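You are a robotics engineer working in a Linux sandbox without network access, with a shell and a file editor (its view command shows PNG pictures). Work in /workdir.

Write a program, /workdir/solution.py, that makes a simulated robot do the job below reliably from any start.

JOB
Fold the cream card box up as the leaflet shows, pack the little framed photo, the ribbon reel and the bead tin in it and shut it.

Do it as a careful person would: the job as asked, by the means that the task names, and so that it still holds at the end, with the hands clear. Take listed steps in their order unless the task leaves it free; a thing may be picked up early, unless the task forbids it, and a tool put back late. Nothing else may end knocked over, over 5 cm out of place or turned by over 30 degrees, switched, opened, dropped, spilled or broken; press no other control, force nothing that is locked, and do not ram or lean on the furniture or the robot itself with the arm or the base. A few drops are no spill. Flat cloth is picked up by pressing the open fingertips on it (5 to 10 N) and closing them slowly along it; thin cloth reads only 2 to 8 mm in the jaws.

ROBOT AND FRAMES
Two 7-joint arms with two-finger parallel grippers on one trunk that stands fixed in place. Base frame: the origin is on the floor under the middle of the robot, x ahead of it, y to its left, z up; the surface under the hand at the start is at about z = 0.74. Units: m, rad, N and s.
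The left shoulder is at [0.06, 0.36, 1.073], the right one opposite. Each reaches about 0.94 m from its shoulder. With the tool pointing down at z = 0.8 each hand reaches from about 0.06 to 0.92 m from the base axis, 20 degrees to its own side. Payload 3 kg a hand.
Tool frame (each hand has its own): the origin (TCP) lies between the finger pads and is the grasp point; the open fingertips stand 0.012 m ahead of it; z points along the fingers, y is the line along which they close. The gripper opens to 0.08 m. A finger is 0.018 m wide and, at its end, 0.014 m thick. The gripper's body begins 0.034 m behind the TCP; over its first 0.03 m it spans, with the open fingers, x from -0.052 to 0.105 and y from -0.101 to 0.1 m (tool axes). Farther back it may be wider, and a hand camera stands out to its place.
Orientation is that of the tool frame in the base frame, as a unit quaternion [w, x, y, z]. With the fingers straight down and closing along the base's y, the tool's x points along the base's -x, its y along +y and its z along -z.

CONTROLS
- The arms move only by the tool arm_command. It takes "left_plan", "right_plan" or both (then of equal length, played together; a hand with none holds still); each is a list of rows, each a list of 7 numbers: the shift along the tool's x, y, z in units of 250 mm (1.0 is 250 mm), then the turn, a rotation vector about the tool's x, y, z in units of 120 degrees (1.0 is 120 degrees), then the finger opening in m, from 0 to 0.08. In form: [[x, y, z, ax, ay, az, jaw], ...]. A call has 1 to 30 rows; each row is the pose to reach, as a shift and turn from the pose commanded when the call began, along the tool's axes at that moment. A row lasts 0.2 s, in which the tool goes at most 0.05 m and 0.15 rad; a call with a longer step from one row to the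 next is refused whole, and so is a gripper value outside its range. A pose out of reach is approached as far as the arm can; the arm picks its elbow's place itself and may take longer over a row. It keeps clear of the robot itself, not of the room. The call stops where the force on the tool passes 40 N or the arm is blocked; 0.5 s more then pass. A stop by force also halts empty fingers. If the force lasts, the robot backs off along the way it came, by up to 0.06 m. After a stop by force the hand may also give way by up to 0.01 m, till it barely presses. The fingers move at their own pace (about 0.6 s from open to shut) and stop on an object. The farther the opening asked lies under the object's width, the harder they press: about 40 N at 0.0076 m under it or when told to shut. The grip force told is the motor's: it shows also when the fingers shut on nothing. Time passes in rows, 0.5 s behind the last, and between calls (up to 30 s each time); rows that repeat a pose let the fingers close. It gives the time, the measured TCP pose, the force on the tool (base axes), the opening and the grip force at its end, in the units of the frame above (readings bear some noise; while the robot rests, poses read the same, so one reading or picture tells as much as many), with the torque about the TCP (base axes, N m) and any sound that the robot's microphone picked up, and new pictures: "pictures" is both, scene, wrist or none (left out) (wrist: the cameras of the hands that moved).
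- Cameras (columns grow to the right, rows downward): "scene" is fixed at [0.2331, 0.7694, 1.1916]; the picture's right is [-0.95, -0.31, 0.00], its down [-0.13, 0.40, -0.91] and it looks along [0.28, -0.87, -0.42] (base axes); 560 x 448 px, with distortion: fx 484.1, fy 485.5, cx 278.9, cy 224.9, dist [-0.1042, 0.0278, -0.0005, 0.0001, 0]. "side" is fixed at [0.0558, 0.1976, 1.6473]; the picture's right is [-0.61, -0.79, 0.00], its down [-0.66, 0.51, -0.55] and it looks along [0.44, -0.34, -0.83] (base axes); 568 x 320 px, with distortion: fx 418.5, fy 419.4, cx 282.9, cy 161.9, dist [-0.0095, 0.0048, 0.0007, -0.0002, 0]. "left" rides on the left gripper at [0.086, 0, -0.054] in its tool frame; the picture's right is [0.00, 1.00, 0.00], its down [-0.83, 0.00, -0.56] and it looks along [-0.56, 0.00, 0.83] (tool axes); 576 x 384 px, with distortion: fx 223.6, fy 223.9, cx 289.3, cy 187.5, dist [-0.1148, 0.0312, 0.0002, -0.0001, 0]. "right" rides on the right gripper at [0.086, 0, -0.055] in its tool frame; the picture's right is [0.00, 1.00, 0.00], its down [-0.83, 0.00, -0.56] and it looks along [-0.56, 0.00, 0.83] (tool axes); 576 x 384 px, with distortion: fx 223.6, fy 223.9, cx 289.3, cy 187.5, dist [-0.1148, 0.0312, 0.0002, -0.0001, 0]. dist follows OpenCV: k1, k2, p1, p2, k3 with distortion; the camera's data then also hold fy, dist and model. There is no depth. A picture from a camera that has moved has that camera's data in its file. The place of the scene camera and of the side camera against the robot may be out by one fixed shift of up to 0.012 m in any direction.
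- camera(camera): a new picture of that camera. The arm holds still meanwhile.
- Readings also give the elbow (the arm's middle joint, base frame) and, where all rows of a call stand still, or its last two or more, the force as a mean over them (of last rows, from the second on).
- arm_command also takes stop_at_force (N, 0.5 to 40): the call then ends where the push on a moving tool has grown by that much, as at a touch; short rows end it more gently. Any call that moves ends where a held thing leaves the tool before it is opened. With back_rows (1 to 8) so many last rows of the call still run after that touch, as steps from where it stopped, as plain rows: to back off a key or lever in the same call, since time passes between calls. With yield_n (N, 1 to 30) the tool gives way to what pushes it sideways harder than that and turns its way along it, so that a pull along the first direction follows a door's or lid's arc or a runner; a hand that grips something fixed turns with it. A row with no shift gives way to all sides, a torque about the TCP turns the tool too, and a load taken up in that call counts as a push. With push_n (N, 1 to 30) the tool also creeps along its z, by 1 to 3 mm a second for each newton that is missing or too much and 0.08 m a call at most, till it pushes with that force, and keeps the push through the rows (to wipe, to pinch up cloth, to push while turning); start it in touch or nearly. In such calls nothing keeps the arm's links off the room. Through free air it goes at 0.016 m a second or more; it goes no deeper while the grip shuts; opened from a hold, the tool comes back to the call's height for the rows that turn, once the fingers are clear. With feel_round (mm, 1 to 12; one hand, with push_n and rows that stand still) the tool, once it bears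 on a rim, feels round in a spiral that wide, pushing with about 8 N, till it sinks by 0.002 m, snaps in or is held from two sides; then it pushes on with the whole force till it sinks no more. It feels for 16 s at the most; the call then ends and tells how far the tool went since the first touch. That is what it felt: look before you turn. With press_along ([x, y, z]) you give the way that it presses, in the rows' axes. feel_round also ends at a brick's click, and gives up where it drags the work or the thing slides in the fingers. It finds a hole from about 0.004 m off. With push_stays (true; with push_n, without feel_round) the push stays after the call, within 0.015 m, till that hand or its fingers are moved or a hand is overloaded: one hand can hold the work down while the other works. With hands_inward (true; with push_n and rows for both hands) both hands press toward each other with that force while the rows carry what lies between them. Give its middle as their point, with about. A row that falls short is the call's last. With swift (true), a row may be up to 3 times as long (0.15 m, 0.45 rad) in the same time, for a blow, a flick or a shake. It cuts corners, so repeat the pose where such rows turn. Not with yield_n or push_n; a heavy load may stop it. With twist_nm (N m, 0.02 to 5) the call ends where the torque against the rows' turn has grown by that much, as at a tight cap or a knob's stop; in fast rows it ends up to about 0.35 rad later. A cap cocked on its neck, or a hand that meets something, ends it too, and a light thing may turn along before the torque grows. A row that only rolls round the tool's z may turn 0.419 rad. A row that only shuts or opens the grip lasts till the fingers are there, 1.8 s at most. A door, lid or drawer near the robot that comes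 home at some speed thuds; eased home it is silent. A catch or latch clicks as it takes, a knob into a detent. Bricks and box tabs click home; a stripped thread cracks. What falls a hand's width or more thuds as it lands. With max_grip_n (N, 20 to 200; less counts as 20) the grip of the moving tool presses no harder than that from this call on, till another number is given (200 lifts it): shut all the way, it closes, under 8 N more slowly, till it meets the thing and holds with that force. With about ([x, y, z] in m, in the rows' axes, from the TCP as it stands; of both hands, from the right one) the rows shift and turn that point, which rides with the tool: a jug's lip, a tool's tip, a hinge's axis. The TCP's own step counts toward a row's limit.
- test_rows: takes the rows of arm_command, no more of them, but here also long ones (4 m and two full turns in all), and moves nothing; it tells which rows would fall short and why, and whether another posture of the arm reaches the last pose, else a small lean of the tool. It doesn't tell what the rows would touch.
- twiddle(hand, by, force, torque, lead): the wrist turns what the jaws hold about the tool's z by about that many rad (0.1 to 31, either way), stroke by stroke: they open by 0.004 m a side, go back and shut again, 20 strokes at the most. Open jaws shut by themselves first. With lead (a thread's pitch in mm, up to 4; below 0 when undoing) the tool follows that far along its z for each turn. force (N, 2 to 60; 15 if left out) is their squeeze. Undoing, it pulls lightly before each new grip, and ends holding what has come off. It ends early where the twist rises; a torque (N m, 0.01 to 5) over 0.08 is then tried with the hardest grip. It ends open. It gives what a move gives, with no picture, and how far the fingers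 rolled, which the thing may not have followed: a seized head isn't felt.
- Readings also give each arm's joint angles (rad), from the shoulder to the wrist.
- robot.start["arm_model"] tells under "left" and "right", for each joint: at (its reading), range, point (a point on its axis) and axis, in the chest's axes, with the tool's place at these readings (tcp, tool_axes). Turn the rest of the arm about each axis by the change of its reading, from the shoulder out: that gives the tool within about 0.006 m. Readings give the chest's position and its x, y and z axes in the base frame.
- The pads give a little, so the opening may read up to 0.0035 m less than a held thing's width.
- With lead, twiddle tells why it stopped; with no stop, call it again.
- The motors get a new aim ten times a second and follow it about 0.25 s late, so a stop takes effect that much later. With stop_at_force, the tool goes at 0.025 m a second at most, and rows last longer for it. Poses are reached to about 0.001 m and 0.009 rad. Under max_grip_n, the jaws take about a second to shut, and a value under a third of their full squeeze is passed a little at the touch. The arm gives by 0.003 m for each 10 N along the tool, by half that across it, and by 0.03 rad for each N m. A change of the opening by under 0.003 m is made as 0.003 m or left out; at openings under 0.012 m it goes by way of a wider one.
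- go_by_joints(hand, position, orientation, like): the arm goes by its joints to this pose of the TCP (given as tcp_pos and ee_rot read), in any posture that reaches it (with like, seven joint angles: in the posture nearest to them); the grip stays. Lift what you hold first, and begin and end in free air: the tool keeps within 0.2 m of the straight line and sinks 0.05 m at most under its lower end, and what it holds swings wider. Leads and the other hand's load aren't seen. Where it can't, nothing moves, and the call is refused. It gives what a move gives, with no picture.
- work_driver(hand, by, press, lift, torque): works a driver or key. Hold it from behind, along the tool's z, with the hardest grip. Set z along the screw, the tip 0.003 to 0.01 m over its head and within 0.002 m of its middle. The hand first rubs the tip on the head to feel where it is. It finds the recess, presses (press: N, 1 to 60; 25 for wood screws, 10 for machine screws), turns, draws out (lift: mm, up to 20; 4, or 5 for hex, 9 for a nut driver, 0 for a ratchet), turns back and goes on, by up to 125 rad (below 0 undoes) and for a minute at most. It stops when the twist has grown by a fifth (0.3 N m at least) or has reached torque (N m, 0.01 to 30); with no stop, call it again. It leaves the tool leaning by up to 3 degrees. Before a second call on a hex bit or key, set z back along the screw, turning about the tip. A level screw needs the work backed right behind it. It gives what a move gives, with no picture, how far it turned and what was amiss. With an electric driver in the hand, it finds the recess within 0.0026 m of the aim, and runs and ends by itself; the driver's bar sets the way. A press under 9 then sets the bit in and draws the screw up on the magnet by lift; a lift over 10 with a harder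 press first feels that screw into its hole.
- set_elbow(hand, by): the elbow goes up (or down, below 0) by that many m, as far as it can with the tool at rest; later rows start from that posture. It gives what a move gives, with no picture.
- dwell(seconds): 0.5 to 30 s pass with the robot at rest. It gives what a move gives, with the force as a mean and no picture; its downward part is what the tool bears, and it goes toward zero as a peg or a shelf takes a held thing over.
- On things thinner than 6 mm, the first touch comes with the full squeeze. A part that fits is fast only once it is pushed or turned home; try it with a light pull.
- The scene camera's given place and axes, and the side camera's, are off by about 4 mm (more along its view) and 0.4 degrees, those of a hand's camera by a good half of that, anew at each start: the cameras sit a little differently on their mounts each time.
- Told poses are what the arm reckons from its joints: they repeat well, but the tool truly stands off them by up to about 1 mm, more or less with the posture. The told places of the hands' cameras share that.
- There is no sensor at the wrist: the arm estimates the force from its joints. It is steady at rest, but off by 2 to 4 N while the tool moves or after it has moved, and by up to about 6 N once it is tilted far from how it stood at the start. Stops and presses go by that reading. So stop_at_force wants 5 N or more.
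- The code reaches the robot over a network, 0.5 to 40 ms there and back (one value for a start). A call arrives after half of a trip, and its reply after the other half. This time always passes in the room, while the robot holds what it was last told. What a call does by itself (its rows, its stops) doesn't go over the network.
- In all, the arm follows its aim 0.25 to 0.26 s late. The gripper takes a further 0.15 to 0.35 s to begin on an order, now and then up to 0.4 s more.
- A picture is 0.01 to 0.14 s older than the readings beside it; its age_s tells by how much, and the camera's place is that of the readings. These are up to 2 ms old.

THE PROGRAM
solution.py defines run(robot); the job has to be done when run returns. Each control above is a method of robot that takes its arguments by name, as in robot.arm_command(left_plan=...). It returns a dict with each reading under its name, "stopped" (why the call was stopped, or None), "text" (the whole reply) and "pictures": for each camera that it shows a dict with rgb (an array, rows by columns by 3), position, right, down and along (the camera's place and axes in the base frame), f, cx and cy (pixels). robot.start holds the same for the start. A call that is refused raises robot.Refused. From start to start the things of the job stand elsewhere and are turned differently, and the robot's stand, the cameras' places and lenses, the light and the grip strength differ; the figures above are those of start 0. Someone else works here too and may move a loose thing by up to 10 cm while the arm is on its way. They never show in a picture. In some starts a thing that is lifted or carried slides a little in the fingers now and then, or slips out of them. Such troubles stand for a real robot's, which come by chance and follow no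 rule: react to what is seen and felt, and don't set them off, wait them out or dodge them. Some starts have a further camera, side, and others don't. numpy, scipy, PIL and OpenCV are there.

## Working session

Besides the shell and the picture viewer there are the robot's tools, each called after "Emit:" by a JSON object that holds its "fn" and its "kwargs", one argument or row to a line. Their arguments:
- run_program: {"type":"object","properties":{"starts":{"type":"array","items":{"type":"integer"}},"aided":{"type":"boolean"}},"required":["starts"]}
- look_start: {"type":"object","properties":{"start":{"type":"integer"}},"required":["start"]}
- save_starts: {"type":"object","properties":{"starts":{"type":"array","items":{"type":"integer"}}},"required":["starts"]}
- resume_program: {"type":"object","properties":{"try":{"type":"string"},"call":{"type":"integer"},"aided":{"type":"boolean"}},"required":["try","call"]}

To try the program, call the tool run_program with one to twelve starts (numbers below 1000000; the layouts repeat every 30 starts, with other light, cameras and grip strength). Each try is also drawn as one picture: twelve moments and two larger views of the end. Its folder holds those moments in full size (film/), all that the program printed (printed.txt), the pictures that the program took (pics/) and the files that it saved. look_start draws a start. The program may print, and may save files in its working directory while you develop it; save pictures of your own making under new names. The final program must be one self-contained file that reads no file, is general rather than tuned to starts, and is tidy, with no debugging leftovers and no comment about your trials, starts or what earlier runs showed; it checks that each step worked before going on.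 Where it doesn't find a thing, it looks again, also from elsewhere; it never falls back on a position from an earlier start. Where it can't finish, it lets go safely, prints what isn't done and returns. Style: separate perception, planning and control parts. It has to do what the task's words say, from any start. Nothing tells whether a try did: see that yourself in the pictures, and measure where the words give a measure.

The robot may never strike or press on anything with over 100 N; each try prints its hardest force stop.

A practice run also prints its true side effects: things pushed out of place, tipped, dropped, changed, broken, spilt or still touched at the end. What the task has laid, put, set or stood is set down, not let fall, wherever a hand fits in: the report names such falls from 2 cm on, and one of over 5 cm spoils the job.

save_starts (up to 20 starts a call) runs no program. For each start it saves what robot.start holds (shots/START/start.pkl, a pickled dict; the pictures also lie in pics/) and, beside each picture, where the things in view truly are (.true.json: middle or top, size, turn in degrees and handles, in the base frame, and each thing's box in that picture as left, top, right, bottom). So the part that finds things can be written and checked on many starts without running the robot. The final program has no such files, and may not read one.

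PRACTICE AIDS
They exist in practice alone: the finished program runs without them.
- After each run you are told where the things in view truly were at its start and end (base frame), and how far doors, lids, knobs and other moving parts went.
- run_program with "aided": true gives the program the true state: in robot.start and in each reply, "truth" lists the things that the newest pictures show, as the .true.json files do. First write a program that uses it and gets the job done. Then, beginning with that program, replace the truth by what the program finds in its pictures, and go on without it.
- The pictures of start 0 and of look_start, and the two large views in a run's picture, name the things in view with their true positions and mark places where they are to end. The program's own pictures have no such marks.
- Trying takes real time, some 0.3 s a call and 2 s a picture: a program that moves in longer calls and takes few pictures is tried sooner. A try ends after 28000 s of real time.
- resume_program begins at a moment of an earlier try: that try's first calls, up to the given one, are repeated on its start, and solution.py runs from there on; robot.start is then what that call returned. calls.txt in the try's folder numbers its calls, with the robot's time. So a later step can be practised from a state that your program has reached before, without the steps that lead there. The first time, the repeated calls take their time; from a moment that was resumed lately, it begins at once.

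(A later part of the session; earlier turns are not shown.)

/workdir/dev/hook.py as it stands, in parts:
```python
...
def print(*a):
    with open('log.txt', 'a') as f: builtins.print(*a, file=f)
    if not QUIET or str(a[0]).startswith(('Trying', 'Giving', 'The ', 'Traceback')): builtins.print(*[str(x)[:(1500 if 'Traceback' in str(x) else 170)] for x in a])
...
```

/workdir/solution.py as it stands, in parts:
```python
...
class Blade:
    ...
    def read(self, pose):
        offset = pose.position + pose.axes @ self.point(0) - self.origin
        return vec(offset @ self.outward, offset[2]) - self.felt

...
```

Emit:
{"fn": "run_program", "kwargs": {
  "starts": [45000,45003,45004,45013,45014,45017]
}}

```text
start 45000: the program ran to its end; ended at 1209 s after 600 calls; force stops 0; side effects: none; picture: runs/104_start45000/film.png
truly, at the start (base frame, m): cream card box middle [0.522, -0.086, 0.741], turned 4.0 degrees; little framed photo middle [0.601, 0.257, 0.748], turned -106.0 degrees; cream card box inside top [0.522, -0.084, 0.743], turned 4.0 degrees; ribbon reel middle [0.454, 0.31, 0.749], turned -71.0 degrees; bead tin middle [0.514, -0.339, 0.749], turned -103.0 degrees; cream card box right front ear middle [0.638, -0.18, 0.741], turned to -0.0 degrees (shut 90.0, open 0.0); cream card box inner wall middle [0.532, -0.236, 0.741], turned to 0.0 degrees (shut 90.0, open 0.0); cream card box wall top middle [0.531, -0.21, 0.741], turned to -0.0 degrees (shut 90.0, open 0.0); cream card box front wall middle [0.529, -0.185, 0.741], turned to -0.0 degrees (shut 90.0, open 0.0); cream card box lid flap middle [0.504, 0.197, 0.741], turned to 0.0 degrees (shut 90.0, open 0.0); cream card box right lid wing middle [0.608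, 0.117, 0.741], turned to 0.0 degrees (shut 90.0, open 0.0); cream card box right side middle [0.631, -0.078, 0.741], turned to 0.0 degrees (shut 90.0, open 0.0); cream card box lid middle [0.509, 0.107, 0.741], turned to 0.0 degrees (shut 90.0, open 0.0); cream card box left front ear middle [0.42, -0.194, 0.741], turned to -0.0 degrees (shut 90.0, open 0.0); cream card box left side middle [0.413, -0.093, 0.741], turned to 0.0 degrees (shut 90.0, open 0.0); cream card box left lid wing middle [0.41, 0.104, 0.741], turned to 0.0 degrees (shut 90.0, open 0.0)
truly, at the end (base frame, m): cream card box middle [0.454, -0.122, 0.741], turned 1.0 degrees; little framed photo middle [0.423, -0.14, 0.751], turned -179.0 degrees; cream card box inside top [0.454, -0.121, 0.743], turned 1.0 degrees; ribbon reel middle [0.476, -0.085, 0.752], turned -100.0 degrees; bead tin middle [0.491, -0.147, 0.752], turned -89.0 degrees; cream card box wall top middle [0.456, -0.196, 0.787], turned to 86.1 degrees (shut 90.0, open 0.0); cream card box front wall middle [0.456, -0.199, 0.764], turned to 89.4 degrees (shut 90.0, open 0.0); cream card box inner wall middle [0.456, -0.192, 0.765], turned to 93.0 degrees (shut 90.0, open 0.0); cream card box lid flap middle [0.456, -0.187, 0.765], turned to 85.6 degrees (shut 90.0, open 0.0); cream card box left front ear middle [0.398, -0.197, 0.764], turned to 89.6 degrees (shut 90.0, open 0.0); cream card box right front ear middle [0.514, -0.194, 0.764], turned to 89.6 degrees (shut 90.0, open 0.0); cream card box back wall middle [0.452, -0.045, 0.764], turned to 87.3 degrees (shut 90.0, open 0.0); cream card box left back ear middle [0.391, -0.05, 0.764], turned to 89.4 degrees (shut 90.0, open 0.0); cream card box right back ear middle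 [0.514, -0.047, 0.764], turned to 89.5 degrees (shut 90.0, open 0.0); cream card box lid middle [0.454, -0.115, 0.785], turned to 94.0 degrees (shut 90.0, open 0.0); cream card box left lid wing middle [0.373, -0.12, 0.768], turned to 93.8 degrees (shut 90.0, open 0.0)
truly, parts that move: cream card box right front ear turns from 90 (shut) to 0 (open) degrees: -0 at the start, -25.7 to 154.6 on the way, 89.6 at the end; cream card box inner wall turns from 90 (shut) to 0 (open) degrees: 0 at the start, 0 to 113.1 on the way, 93 at the end; cream card box wall top turns from 90 (shut) to 0 (open) degrees: -0 at the start, -0.3 to 90.5 on the way, 86.1 at the end; cream card box front wall turns from 90 (shut) to 0 (open) degrees: -0 at the start, -0.1 to 90.7 on the way, 89.4 at the end; cream card box lid flap turns from 90 (shut) to 0 (open) degrees: 0 at the start, -0.1 to 101.5 on the way, 85.6 at the end; cream card box right lid wing turns from 90 (shut) to 0 (open) degrees: 0 at the start, 0 to 157 on the way, 92.8 at the end; cream card box right side turns from 90 (shut) to 0 (open) degrees: 0 at the start, 0 to 145.3 on the way, 89.4 at the end; cream card box lid turns from 90 (shut) to 0 (open) degrees: 0 at the start, -0.5 to 94 on the way, 94 at the end
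The box is folded, packed and shut.

start 45003: the program ran to its end; ended at 896 s after 448 calls; force stops 1, the hardest at 40 N; side effects: none; picture: runs/104_start45003/film.png
truly, at the start (base frame, m): cream card box middle [0.627, 0.125, 0.741], turned 175.0 degrees; little framed photo middle [0.738, 0.387, 0.748], turned -107.0 degrees; cream card box inside top [0.627, 0.124, 0.743], turned 175.0 degrees; ribbon reel middle [0.592, 0.349, 0.749], turned -89.0 degrees; bead tin middle [0.646, -0.232, 0.749], turned -72.0 degrees; cream card box right front ear middle [0.526, 0.236, 0.741], turned to -0.0 degrees (shut 90.0, open 0.0); cream card box inner wall middle [0.639, 0.276, 0.741], turned to 0.0 degrees (shut 90.0, open 0.0); cream card box wall top middle [0.637, 0.25, 0.741], turned to -0.0 degrees (shut 90.0, open 0.0); cream card box right lid wing middle [0.512, -0.062, 0.741], turned to 0.0 degrees (shut 90.0, open 0.0); cream card box front wall middle [0.635, 0.224, 0.741], turned to -0.0 degrees (shut 90.0, open 0.0); cream card box right side middle [0.518, 0.134, 0.741], turned to 0.0 degrees (shut 90.0, open 0.0); cream card box lid middle [0.611, -0.067, 0.741], turned to 0.0 degrees (shut 90.0, open 0.0); cream card box lid flap middle [0.604, -0.156, 0.741], turned to 0.0 degrees (shut 90.0, open 0.0); cream card box right back ear middle [0.51, 0.036, 0.741], turned to 0.0 degrees (shut 90.0, open 0.0); cream card box back wall middle [0.619, 0.026, 0.741], turned to -0.0 degrees (shut 90.0, open 0.0); cream card box left lid wing middle [0.71, -0.078, 0.741], turned to 0.0 degrees (shut 90.0, open 0.0)
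truly, at the end (base frame, m): cream card box middle [0.547, 0.068, 0.741], turned -179.0 degrees; little framed photo middle [0.579, 0.085, 0.751], turned -180.0 degrees; cream card box inside top [0.547, 0.066, 0.743], turned -179.0 degrees; ribbon reel middle [0.523, 0.033, 0.752], turned -120.0 degrees; bead tin middle [0.509, 0.094, 0.752], turned -90.0 degrees; cream card box wall top middle [0.546, 0.142, 0.787], turned to 88.1 degrees (shut 90.0, open 0.0); cream card box front wall middle [0.546, 0.145, 0.764], turned to 89.3 degrees (shut 90.0, open 0.0); cream card box inner wall middle [0.546, 0.138, 0.765], turned to 91.0 degrees (shut 90.0, open 0.0); cream card box lid flap middle [0.546, 0.133, 0.766], turned to 85.8 degrees (shut 90.0, open 0.0); cream card box right front ear middle [0.488, 0.141, 0.764], turned to 89.6 degrees (shut 90.0, open 0.0); cream card box left front ear middle [0.604, 0.142, 0.764], turned to 89.6 degrees (shut 90.0, open 0.0); cream card box back wall middle [0.548, -0.009, 0.764], turned to 87.3 degrees (shut 90.0, open 0.0); cream card box left back ear middle [0.609, -0.005, 0.764], turned to 89.3 degrees (shut 90.0, open 0.0); cream card box right back ear middle [0.486, -0.006, 0.764], turned to 89.4 degrees (shut 90.0, open 0.0); cream card box lid middle [0.547, 0.061, 0.785], turned to 93.8 degrees (shut 90.0, open 0.0); cream card box right lid wing middle [0.466, 0.063, 0.768], turned to 93.5 degrees (shut 90.0, open 0.0)
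truly, parts that move: cream card box right front ear turns from 90 (shut) to 0 (open) degrees: -0 at the start, -27 to 153.9 on the way, 89.6 at the end; cream card box inner wall turns from 90 (shut) to 0 (open) degrees: 0 at the start, 0 to 103.5 on the way, 91 at the end; cream card box wall top turns from 90 (shut) to 0 (open) degrees: -0 at the start, -0.3 to 97.7 on the way, 88.1 at the end; cream card box right lid wing turns from 90 (shut) to 0 (open) degrees: 0 at the start, 0 to 158 on the way, 93.5 at the end; cream card box front wall turns from 90 (shut) to 0 (open) degrees: -0 at the start, -0.1 to 90.7 on the way, 89.3 at the end; cream card box right side turns from 90 (shut) to 0 (open) degrees: 0 at the start, 0 to 145.7 on the way, 89.3 at the end; cream card box lid turns from 90 (shut) to 0 (open) degrees: 0 at the start, -0.6 to 93.8 on the way, 93.8 at the end; cream card box lid flap turns from 90 (shut) to 0 (open) degrees: 0 at the start, 0 to 101 on the way, 85.8 at the end
The box is folded, packed and shut.

start 45004: the program ran to its end; ended at 880 s after 447 calls; force stops 0; side effects: none; picture: runs/104_start45004/film.png
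truly, at the start (base frame, m): cream card box middle [0.609, 0.097, 0.741], turned 167.0 degrees; little framed photo middle [0.737, 0.326, 0.748], turned -92.0 degrees; cream card box inside top [0.608, 0.096, 0.743], turned 167.0 degrees; ribbon reel middle [0.576, 0.332, 0.749], turned -89.0 degrees; bead tin middle [0.612, -0.283, 0.749], turned -105.0 degrees; cream card box right front ear middle [0.526, 0.221, 0.741], turned to -0.0 degrees (shut 90.0, open 0.0); cream card box right lid wing middle [0.468, -0.071, 0.741], turned to 0.0 degrees (shut 90.0, open 0.0); cream card box inner wall middle [0.643, 0.244, 0.741], turned to 0.0 degrees (shut 90.0, open 0.0); cream card box lid middle [0.565, -0.091, 0.741], turned to 0.0 degrees (shut 90.0, open 0.0); cream card box right back ear middle [0.48, 0.026, 0.741], turned to 0.0 degrees (shut 90.0, open 0.0); cream card box wall top middle [0.637, 0.219, 0.741], turned to -0.0 degrees (shut 90.0, open 0.0); cream card box lid flap middle [0.544, -0.178, 0.741], turned to 0.0 degrees (shut 90.0, open 0.0); cream card box back wall middle [0.586, 0.001, 0.741], turned to -0.0 degrees (shut 90.0, open 0.0); cream card box front wall middle [0.631, 0.194, 0.741], turned to -0.0 degrees (shut 90.0, open 0.0); cream card box right side middle [0.503, 0.122, 0.741], turned to 0.0 degrees (shut 90.0, open 0.0); cream card box left lid wing middle [0.661, -0.116, 0.741], turned to 0.0 degrees (shut 90.0, open 0.0)
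truly, at the end (base frame, m): cream card box middle [0.546, 0.064, 0.741], turned -179.0 degrees; little framed photo middle [0.58, 0.081, 0.751], turned 180.0 degrees; cream card box inside top [0.546, 0.062, 0.743], turned -179.0 degrees; ribbon reel middle [0.523, 0.029, 0.752], turned -119.0 degrees; bead tin middle [0.51, 0.089, 0.752], turned -88.0 degrees; cream card box wall top middle [0.545, 0.138, 0.787], turned to 89.5 degrees (shut 90.0, open 0.0); cream card box front wall middle [0.545, 0.141, 0.764], turned to 89.3 degrees (shut 90.0, open 0.0); cream card box inner wall middle [0.545, 0.134, 0.764], turned to 89.6 degrees (shut 90.0, open 0.0); cream card box lid flap middle [0.545, 0.129, 0.762], turned to 84.3 degrees (shut 90.0, open 0.0); cream card box left front ear middle [0.603, 0.139, 0.764], turned to 89.6 degrees (shut 90.0, open 0.0); cream card box right front ear middle [0.487, 0.136, 0.764], turned to 89.6 degrees (shut 90.0, open 0.0); cream card box back wall middle [0.548, -0.013, 0.764], turned to 87.4 degrees (shut 90.0, open 0.0); cream card box right back ear middle [0.487, -0.011, 0.764], turned to 89.4 degrees (shut 90.0, open 0.0); cream card box left back ear middle [0.609, -0.008, 0.764], turned to 89.4 degrees (shut 90.0, open 0.0); cream card box lid middle [0.547, 0.057, 0.783], turned to 95.2 degrees (shut 90.0, open 0.0); cream card box left side middle [0.633, 0.066, 0.764], turned to 90.0 degrees (shut 90.0, open 0.0)
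truly, parts that move: cream card box right front ear turns from 90 (shut) to 0 (open) degrees: -0 at the start, -27 to 156.6 on the way, 89.6 at the end; cream card box right lid wing turns from 90 (shut) to 0 (open) degrees: 0 at the start, 0 to 158.2 on the way, 93.5 at the end; cream card box inner wall turns from 90 (shut) to 0 (open) degrees: 0 at the start, 0 to 98.6 on the way, 89.6 at the end; cream card box lid turns from 90 (shut) to 0 (open) degrees: 0 at the start, -0.7 to 95.2 on the way, 95.2 at the end; cream card box right back ear turns from 90 (shut) to 0 (open) degrees: 0 at the start, -27 to 153.4 on the way, 89.4 at the end; cream card box wall top turns from 90 (shut) to 0 (open) degrees: -0 at the start, -0.3 to 97.5 on the way, 89.5 at the end; cream card box lid flap turns from 90 (shut) to 0 (open) degrees: 0 at the start, 0 to 100.2 on the way, 84.3 at the end; cream card box back wall turns from 90 (shut) to 0 (open) degrees: -0 at the start, -0 to 90.6 on the way, 87.4 at the end
The box is folded, packed and shut.

start 45013: the program ran to its end; ended at 988 s after 487 calls; force stops 0; side effects: none; picture: runs/104_start45013/film.png
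truly, at the start (base frame, m): cream card box middle [0.673, 0.027, 0.741], turned 8.0 degrees; little framed photo middle [0.779, 0.359, 0.748], turned -108.0 degrees; cream card box inside top [0.673, 0.028, 0.743], turned 8.0 degrees; ribbon reel middle [0.6, 0.403, 0.749], turned -95.0 degrees; bead tin middle [0.669, -0.225, 0.749], turned -77.0 degrees; cream card box left front ear middle [0.578, -0.089, 0.741], turned to -0.0 degrees (shut 90.0, open 0.0); cream card box left lid wing middle [0.548, 0.208, 0.741], turned to 0.0 degrees (shut 90.0, open 0.0); cream card box left side middle [0.565, 0.012, 0.741], turned to 0.0 degrees (shut 90.0, open 0.0); cream card box lid flap middle [0.635, 0.307, 0.741], turned to 0.0 degrees (shut 90.0, open 0.0); cream card box lid middle [0.647, 0.218, 0.741], turned to 0.0 degrees (shut 90.0, open 0.0); cream card box left back ear middle [0.552, 0.11, 0.741], turned to 0.0 degrees (shut 90.0, open 0.0); cream card box front wall middle [0.686, -0.072, 0.741], turned to -0.0 degrees (shut 90.0, open 0.0); cream card box wall top middle [0.689, -0.097, 0.741], turned to -0.0 degrees (shut 90.0, open 0.0); cream card box inner wall middle [0.693, -0.123, 0.741], turned to 0.0 degrees (shut 90.0, open 0.0); cream card box back wall middle [0.659, 0.125, 0.741], turned to -0.0 degrees (shut 90.0, open 0.0); cream card box right lid wing middle [0.745, 0.234, 0.741], turned to 0.0 degrees (shut 90.0, open 0.0)
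truly, at the end (base frame, m): cream card box middle [0.583, -0.041, 0.741], turned 1.0 degrees; little framed photo middle [0.55, -0.058, 0.751], turned -180.0 degrees; cream card box inside top [0.583, -0.039, 0.743], turned 1.0 degrees; ribbon reel middle [0.607, -0.004, 0.752], turned -131.0 degrees; bead tin middle [0.62, -0.066, 0.752], turned -89.0 degrees; cream card box wall top middle [0.584, -0.114, 0.787], turned to 88.4 degrees (shut 90.0, open 0.0); cream card box front wall middle [0.584, -0.118, 0.764], turned to 89.3 degrees (shut 90.0, open 0.0); cream card box inner wall middle [0.584, -0.111, 0.765], turned to 90.7 degrees (shut 90.0, open 0.0); cream card box lid flap middle [0.584, -0.106, 0.764], turned to 85.3 degrees (shut 90.0, open 0.0); cream card box right front ear middle [0.642, -0.113, 0.764], turned to 89.6 degrees (shut 90.0, open 0.0); cream card box left front ear middle [0.526, -0.115, 0.764], turned to 89.6 degrees (shut 90.0, open 0.0); cream card box back wall middle [0.581, 0.037, 0.764], turned to 87.3 degrees (shut 90.0, open 0.0); cream card box right back ear middle [0.643, 0.034, 0.764], turned to 89.4 degrees (shut 90.0, open 0.0); cream card box left back ear middle [0.52, 0.032, 0.764], turned to 89.4 degrees (shut 90.0, open 0.0); cream card box lid middle [0.583, -0.034, 0.784], turned to 94.3 degrees (shut 90.0, open 0.0); cardboard base middle [0.641, -0.364, 0.745], turned 75.0 degrees
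truly, parts that move: cream card box left front ear turns from 90 (shut) to 0 (open) degrees: -0 at the start, -26.6 to 155.1 on the way, 89.6 at the end; cream card box left lid wing turns from 90 (shut) to 0 (open) degrees: 0 at the start, 0 to 157.8 on the way, 93.4 at the end; cream card box left side turns from 90 (shut) to 0 (open) degrees: 0 at the start, 0 to 145.6 on the way, 89.4 at the end; cream card box lid flap turns from 90 (shut) to 0 (open) degrees: 0 at the start, 0 to 102 on the way, 85.3 at the end; cream card box lid turns from 90 (shut) to 0 (open) degrees: 0 at the start, -0.8 to 94.3 on the way, 94.3 at the end; cream card box left back ear turns from 90 (shut) to 0 (open) degrees: 0 at the start, -26.6 to 155.2 on the way, 89.4 at the end; cream card box front wall turns from 90 (shut) to 0 (open) degrees: -0 at the start, -0.1 to 90.7 on the way, 89.3 at the end; cream card box wall top turns from 90 (shut) to 0 (open) degrees: -0 at the start, -0.3 to 97.1 on the way, 88.4 at the end
Looking for the box: the arms would touch each other or the wall.
The box is folded, packed and shut.

start 45014: the program ran to its end; ended at 1036 s after 530 calls; force stops 0; side effects: none; picture: runs/104_start45014/film.png
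truly, at the start (base frame, m): cream card box middle [0.722, 0.093, 0.741], turned 143.0 degrees; little framed photo middle [0.769, 0.367, 0.748], turned -88.0 degrees; cream card box inside top [0.721, 0.091, 0.743], turned 143.0 degrees; ribbon reel middle [0.64, 0.305, 0.749], turned -92.0 degrees; bead tin middle [0.665, -0.295, 0.749], turned -57.0 degrees; cream card box lid flap middle [0.554, -0.135, 0.741], turned to 0.0 degrees (shut 90.0, open 0.0); cream card box lid middle [0.607, -0.063, 0.741], turned to 0.0 degrees (shut 90.0, open 0.0); cream card box right lid wing middle [0.526, -0.006, 0.741], turned to 0.0 degrees (shut 90.0, open 0.0); cream card box left lid wing middle [0.685, -0.124, 0.741], turned to 0.0 degrees (shut 90.0, open 0.0); cream card box back wall middle [0.663, 0.013, 0.741], turned to -0.0 degrees (shut 90.0, open 0.0); cream card box right back ear middle [0.576, 0.078, 0.741], turned to 0.0 degrees (shut 90.0, open 0.0); cream card box right side middle [0.634, 0.158, 0.741], turned to 0.0 degrees (shut 90.0, open 0.0); cream card box right front ear middle [0.695, 0.239, 0.741], turned to -0.0 degrees (shut 90.0, open 0.0); cream card box left back ear middle [0.751, -0.051, 0.741], turned to 0.0 degrees (shut 90.0, open 0.0); cream card box left side middle [0.81, 0.028, 0.741], turned to 0.0 degrees (shut 90.0, open 0.0); cream card box front wall middle [0.781, 0.172, 0.741], turned to -0.0 degrees (shut 90.0, open 0.0)
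truly, at the end (base frame, m): cream card box middle [0.609, 0.066, 0.741], turned -180.0 degrees; little framed photo middle [0.642, 0.082, 0.751], turned 179.0 degrees; cream card box inside top [0.609, 0.064, 0.743], turned -180.0 degrees; ribbon reel middle [0.585, 0.029, 0.752], turned -115.0 degrees; bead tin middle [0.572, 0.093, 0.752], turned -90.0 degrees; cream card box wall top middle [0.609, 0.139, 0.787], turned to 88.3 degrees (shut 90.0, open 0.0); cream card box front wall middle [0.609, 0.142, 0.764], turned to 89.3 degrees (shut 90.0, open 0.0); cream card box inner wall middle [0.609, 0.135, 0.765], turned to 90.8 degrees (shut 90.0, open 0.0); cream card box lid flap middle [0.609, 0.131, 0.764], turned to 85.0 degrees (shut 90.0, open 0.0); cream card box right front ear middle [0.551, 0.139, 0.764], turned to 89.6 degrees (shut 90.0, open 0.0); cream card box left front ear middle [0.667, 0.139, 0.764], turned to 89.6 degrees (shut 90.0, open 0.0); cream card box back wall middle [0.609, -0.012, 0.764], turned to 87.3 degrees (shut 90.0, open 0.0); cream card box right back ear middle [0.548, -0.008, 0.764], turned to 89.4 degrees (shut 90.0, open 0.0); cream card box left back ear middle [0.67, -0.008, 0.764], turned to 89.4 degrees (shut 90.0, open 0.0); cream card box lid middle [0.609, 0.059, 0.784], turned to 94.6 degrees (shut 90.0, open 0.0); cream card box right lid wing middle [0.528, 0.061, 0.767], turned to 93.5 degrees (shut 90.0, open 0.0)
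truly, parts that move: cream card box lid flap turns from 90 (shut) to 0 (open) degrees: 0 at the start, 0 to 100 on the way, 85 at the end; cream card box lid turns from 90 (shut) to 0 (open) degrees: 0 at the start, -0.8 to 94.6 on the way, 94.6 at the end; cream card box right lid wing turns from 90 (shut) to 0 (open) degrees: 0 at the start, 0 to 158.2 on the way, 93.5 at the end; cream card box left lid wing turns from 90 (shut) to 0 (open) degrees: 0 at the start, 0 to 157.7 on the way, 93.3 at the end; cream card box back wall turns from 90 (shut) to 0 (open) degrees: -0 at the start, -0.3 to 90.6 on the way, 87.3 at the end; cream card box right back ear turns from 90 (shut) to 0 (open) degrees: 0 at the start, -25.7 to 157.4 on the way, 89.4 at the end; cream card box right side turns from 90 (shut) to 0 (open) degrees: 0 at the start, 0 to 145.3 on the way, 89.5 at the end; cream card box right front ear turns from 90 (shut) to 0 (open) degrees: -0 at the start, -25.8 to 151 on the way, 89.6 at the end
Looking for the box: the arms would touch each other or the wall.
The box is folded, packed and shut.

start 45017: the program ran to its end; ended at 991 s after 511 calls; force stops 0; side effects: none; picture: runs/104_start45017/film.png
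truly, at the start (base frame, m): cream card box middle [0.509, 0.038, 0.741], turned -170.0 degrees; little framed photo middle [0.58, 0.319, 0.748], turned -68.0 degrees; cream card box inside top [0.509, 0.036, 0.743], turned -170.0 degrees; ribbon reel middle [0.437, 0.266, 0.749], turned -73.0 degrees; bead tin middle [0.463, -0.336, 0.749], turned -78.0 degrees; cream card box lid middle [0.544, -0.152, 0.741], turned to 0.0 degrees (shut 90.0, open 0.0); cream card box inner wall middle [0.482, 0.186, 0.741], turned to 0.0 degrees (shut 90.0, open 0.0); cream card box lid flap middle [0.56, -0.24, 0.741], turned to 0.0 degrees (shut 90.0, open 0.0); cream card box right lid wing middle [0.447, -0.173, 0.741], turned to 0.0 degrees (shut 90.0, open 0.0); cream card box back wall middle [0.527, -0.06, 0.741], turned to -0.0 degrees (shut 90.0, open 0.0); cream card box wall top middle [0.487, 0.161, 0.741], turned to -0.0 degrees (shut 90.0, open 0.0); cream card box left lid wing middle [0.642, -0.137, 0.741], turned to 0.0 degrees (shut 90.0, open 0.0); cream card box front wall middle [0.491, 0.136, 0.741], turned to -0.0 degrees (shut 90.0, open 0.0); cream card box right back ear middle [0.42, -0.079, 0.741], turned to 0.0 degrees (shut 90.0, open 0.0); cream card box left front ear middle [0.598, 0.158, 0.741], turned to -0.0 degrees (shut 90.0, open 0.0); cream card box left back ear middle [0.634, -0.04, 0.741], turned to 0.0 degrees (shut 90.0, open 0.0)
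truly, at the end (base frame, m): cream card box middle [0.465, 0.104, 0.741], turned -180.0 degrees; little framed photo middle [0.495, 0.118, 0.751], turned -180.0 degrees; cream card box inside top [0.465, 0.102, 0.743], turned -180.0 degrees; ribbon reel middle [0.441, 0.068, 0.752], turned -103.0 degrees; bead tin middle [0.428, 0.13, 0.752], turned -90.0 degrees; cream card box wall top middle [0.465, 0.178, 0.787], turned to 88.1 degrees (shut 90.0, open 0.0); cream card box front wall middle [0.465, 0.181, 0.764], turned to 89.3 degrees (shut 90.0, open 0.0); cream card box inner wall middle [0.465, 0.174, 0.765], turned to 91.0 degrees (shut 90.0, open 0.0); cream card box lid flap middle [0.465, 0.169, 0.765], turned to 85.7 degrees (shut 90.0, open 0.0); cream card box right front ear middle [0.407, 0.177, 0.764], turned to 89.6 degrees (shut 90.0, open 0.0); cream card box left front ear middle [0.523, 0.178, 0.764], turned to 89.6 degrees (shut 90.0, open 0.0); cream card box back wall middle [0.465, 0.026, 0.764], turned to 87.3 degrees (shut 90.0, open 0.0); cream card box right back ear middle [0.404, 0.03, 0.764], turned to 89.4 degrees (shut 90.0, open 0.0); cream card box left back ear middle [0.527, 0.031, 0.764], turned to 89.4 degrees (shut 90.0, open 0.0); cream card box lid middle [0.465, 0.097, 0.785], turned to 93.9 degrees (shut 90.0, open 0.0); cream card box right lid wing middle [0.384, 0.099, 0.768], turned to 94.1 degrees (shut 90.0, open 0.0)
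truly, parts that move: cream card box lid turns from 90 (shut) to 0 (open) degrees: 0 at the start, -0.5 to 93.9 on the way, 93.9 at the end; cream card box inner wall turns from 90 (shut) to 0 (open) degrees: 0 at the start, 0 to 108.3 on the way, 91 at the end; cream card box lid flap turns from 90 (shut) to 0 (open) degrees: 0 at the start, 0 to 99.9 on the way, 85.7 at the end; cream card box right lid wing turns from 90 (shut) to 0 (open) degrees: 0 at the start, 0 to 159.2 on the way, 94.1 at the end; cream card box back wall turns from 90 (shut) to 0 (open) degrees: -0 at the start, -0.3 to 90.6 on the way, 87.3 at the end; cream card box wall top turns from 90 (shut) to 0 (open) degrees: -0 at the start, -0.2 to 97.7 on the way, 88.1 at the end; cream card box left lid wing turns from 90 (shut) to 0 (open) degrees: 0 at the start, 0 to 157.8 on the way, 93.3 at the end; cream card box front wall turns from 90 (shut) to 0 (open) degrees: -0 at the start, -0.2 to 90.7 on the way, 89.3 at the end
The box is folded, packed and shut.
```

```bash
cd /workdir; cmp solution.py dev/final_v2.py && echo "same as tested file"; python3 -c "exec(open('solution.py').read()); print(run)"; cat runs/10[234]_start*/printed.txt | cut -c1-110 | sort | uniq -c
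```

```text
same as tested file
<function run at 0x7fa899917ec0>
      5 Looking for the box: the arms would touch each other or the wall.
     30 The box is folded, packed and shut.
      1 Trying to fold the near wing: stopped in row 4 (right hand): the force on the tool passed its limit at 40 N (t
      1 Trying to look at the box: the arms would touch each other or the wall.
      1 Trying to pack the bead tin: the fingers do not get down beside the bead tin.
      1 Trying to pack the little framed photo: stopped in row 5 (left hand): the held thing left the tool; the comman
      1 Trying to pack the little framed photo: the fingers do not get down beside the little framed photo.
      1 Trying to roll and lock the front wall: the inner wall did not come upright.
```

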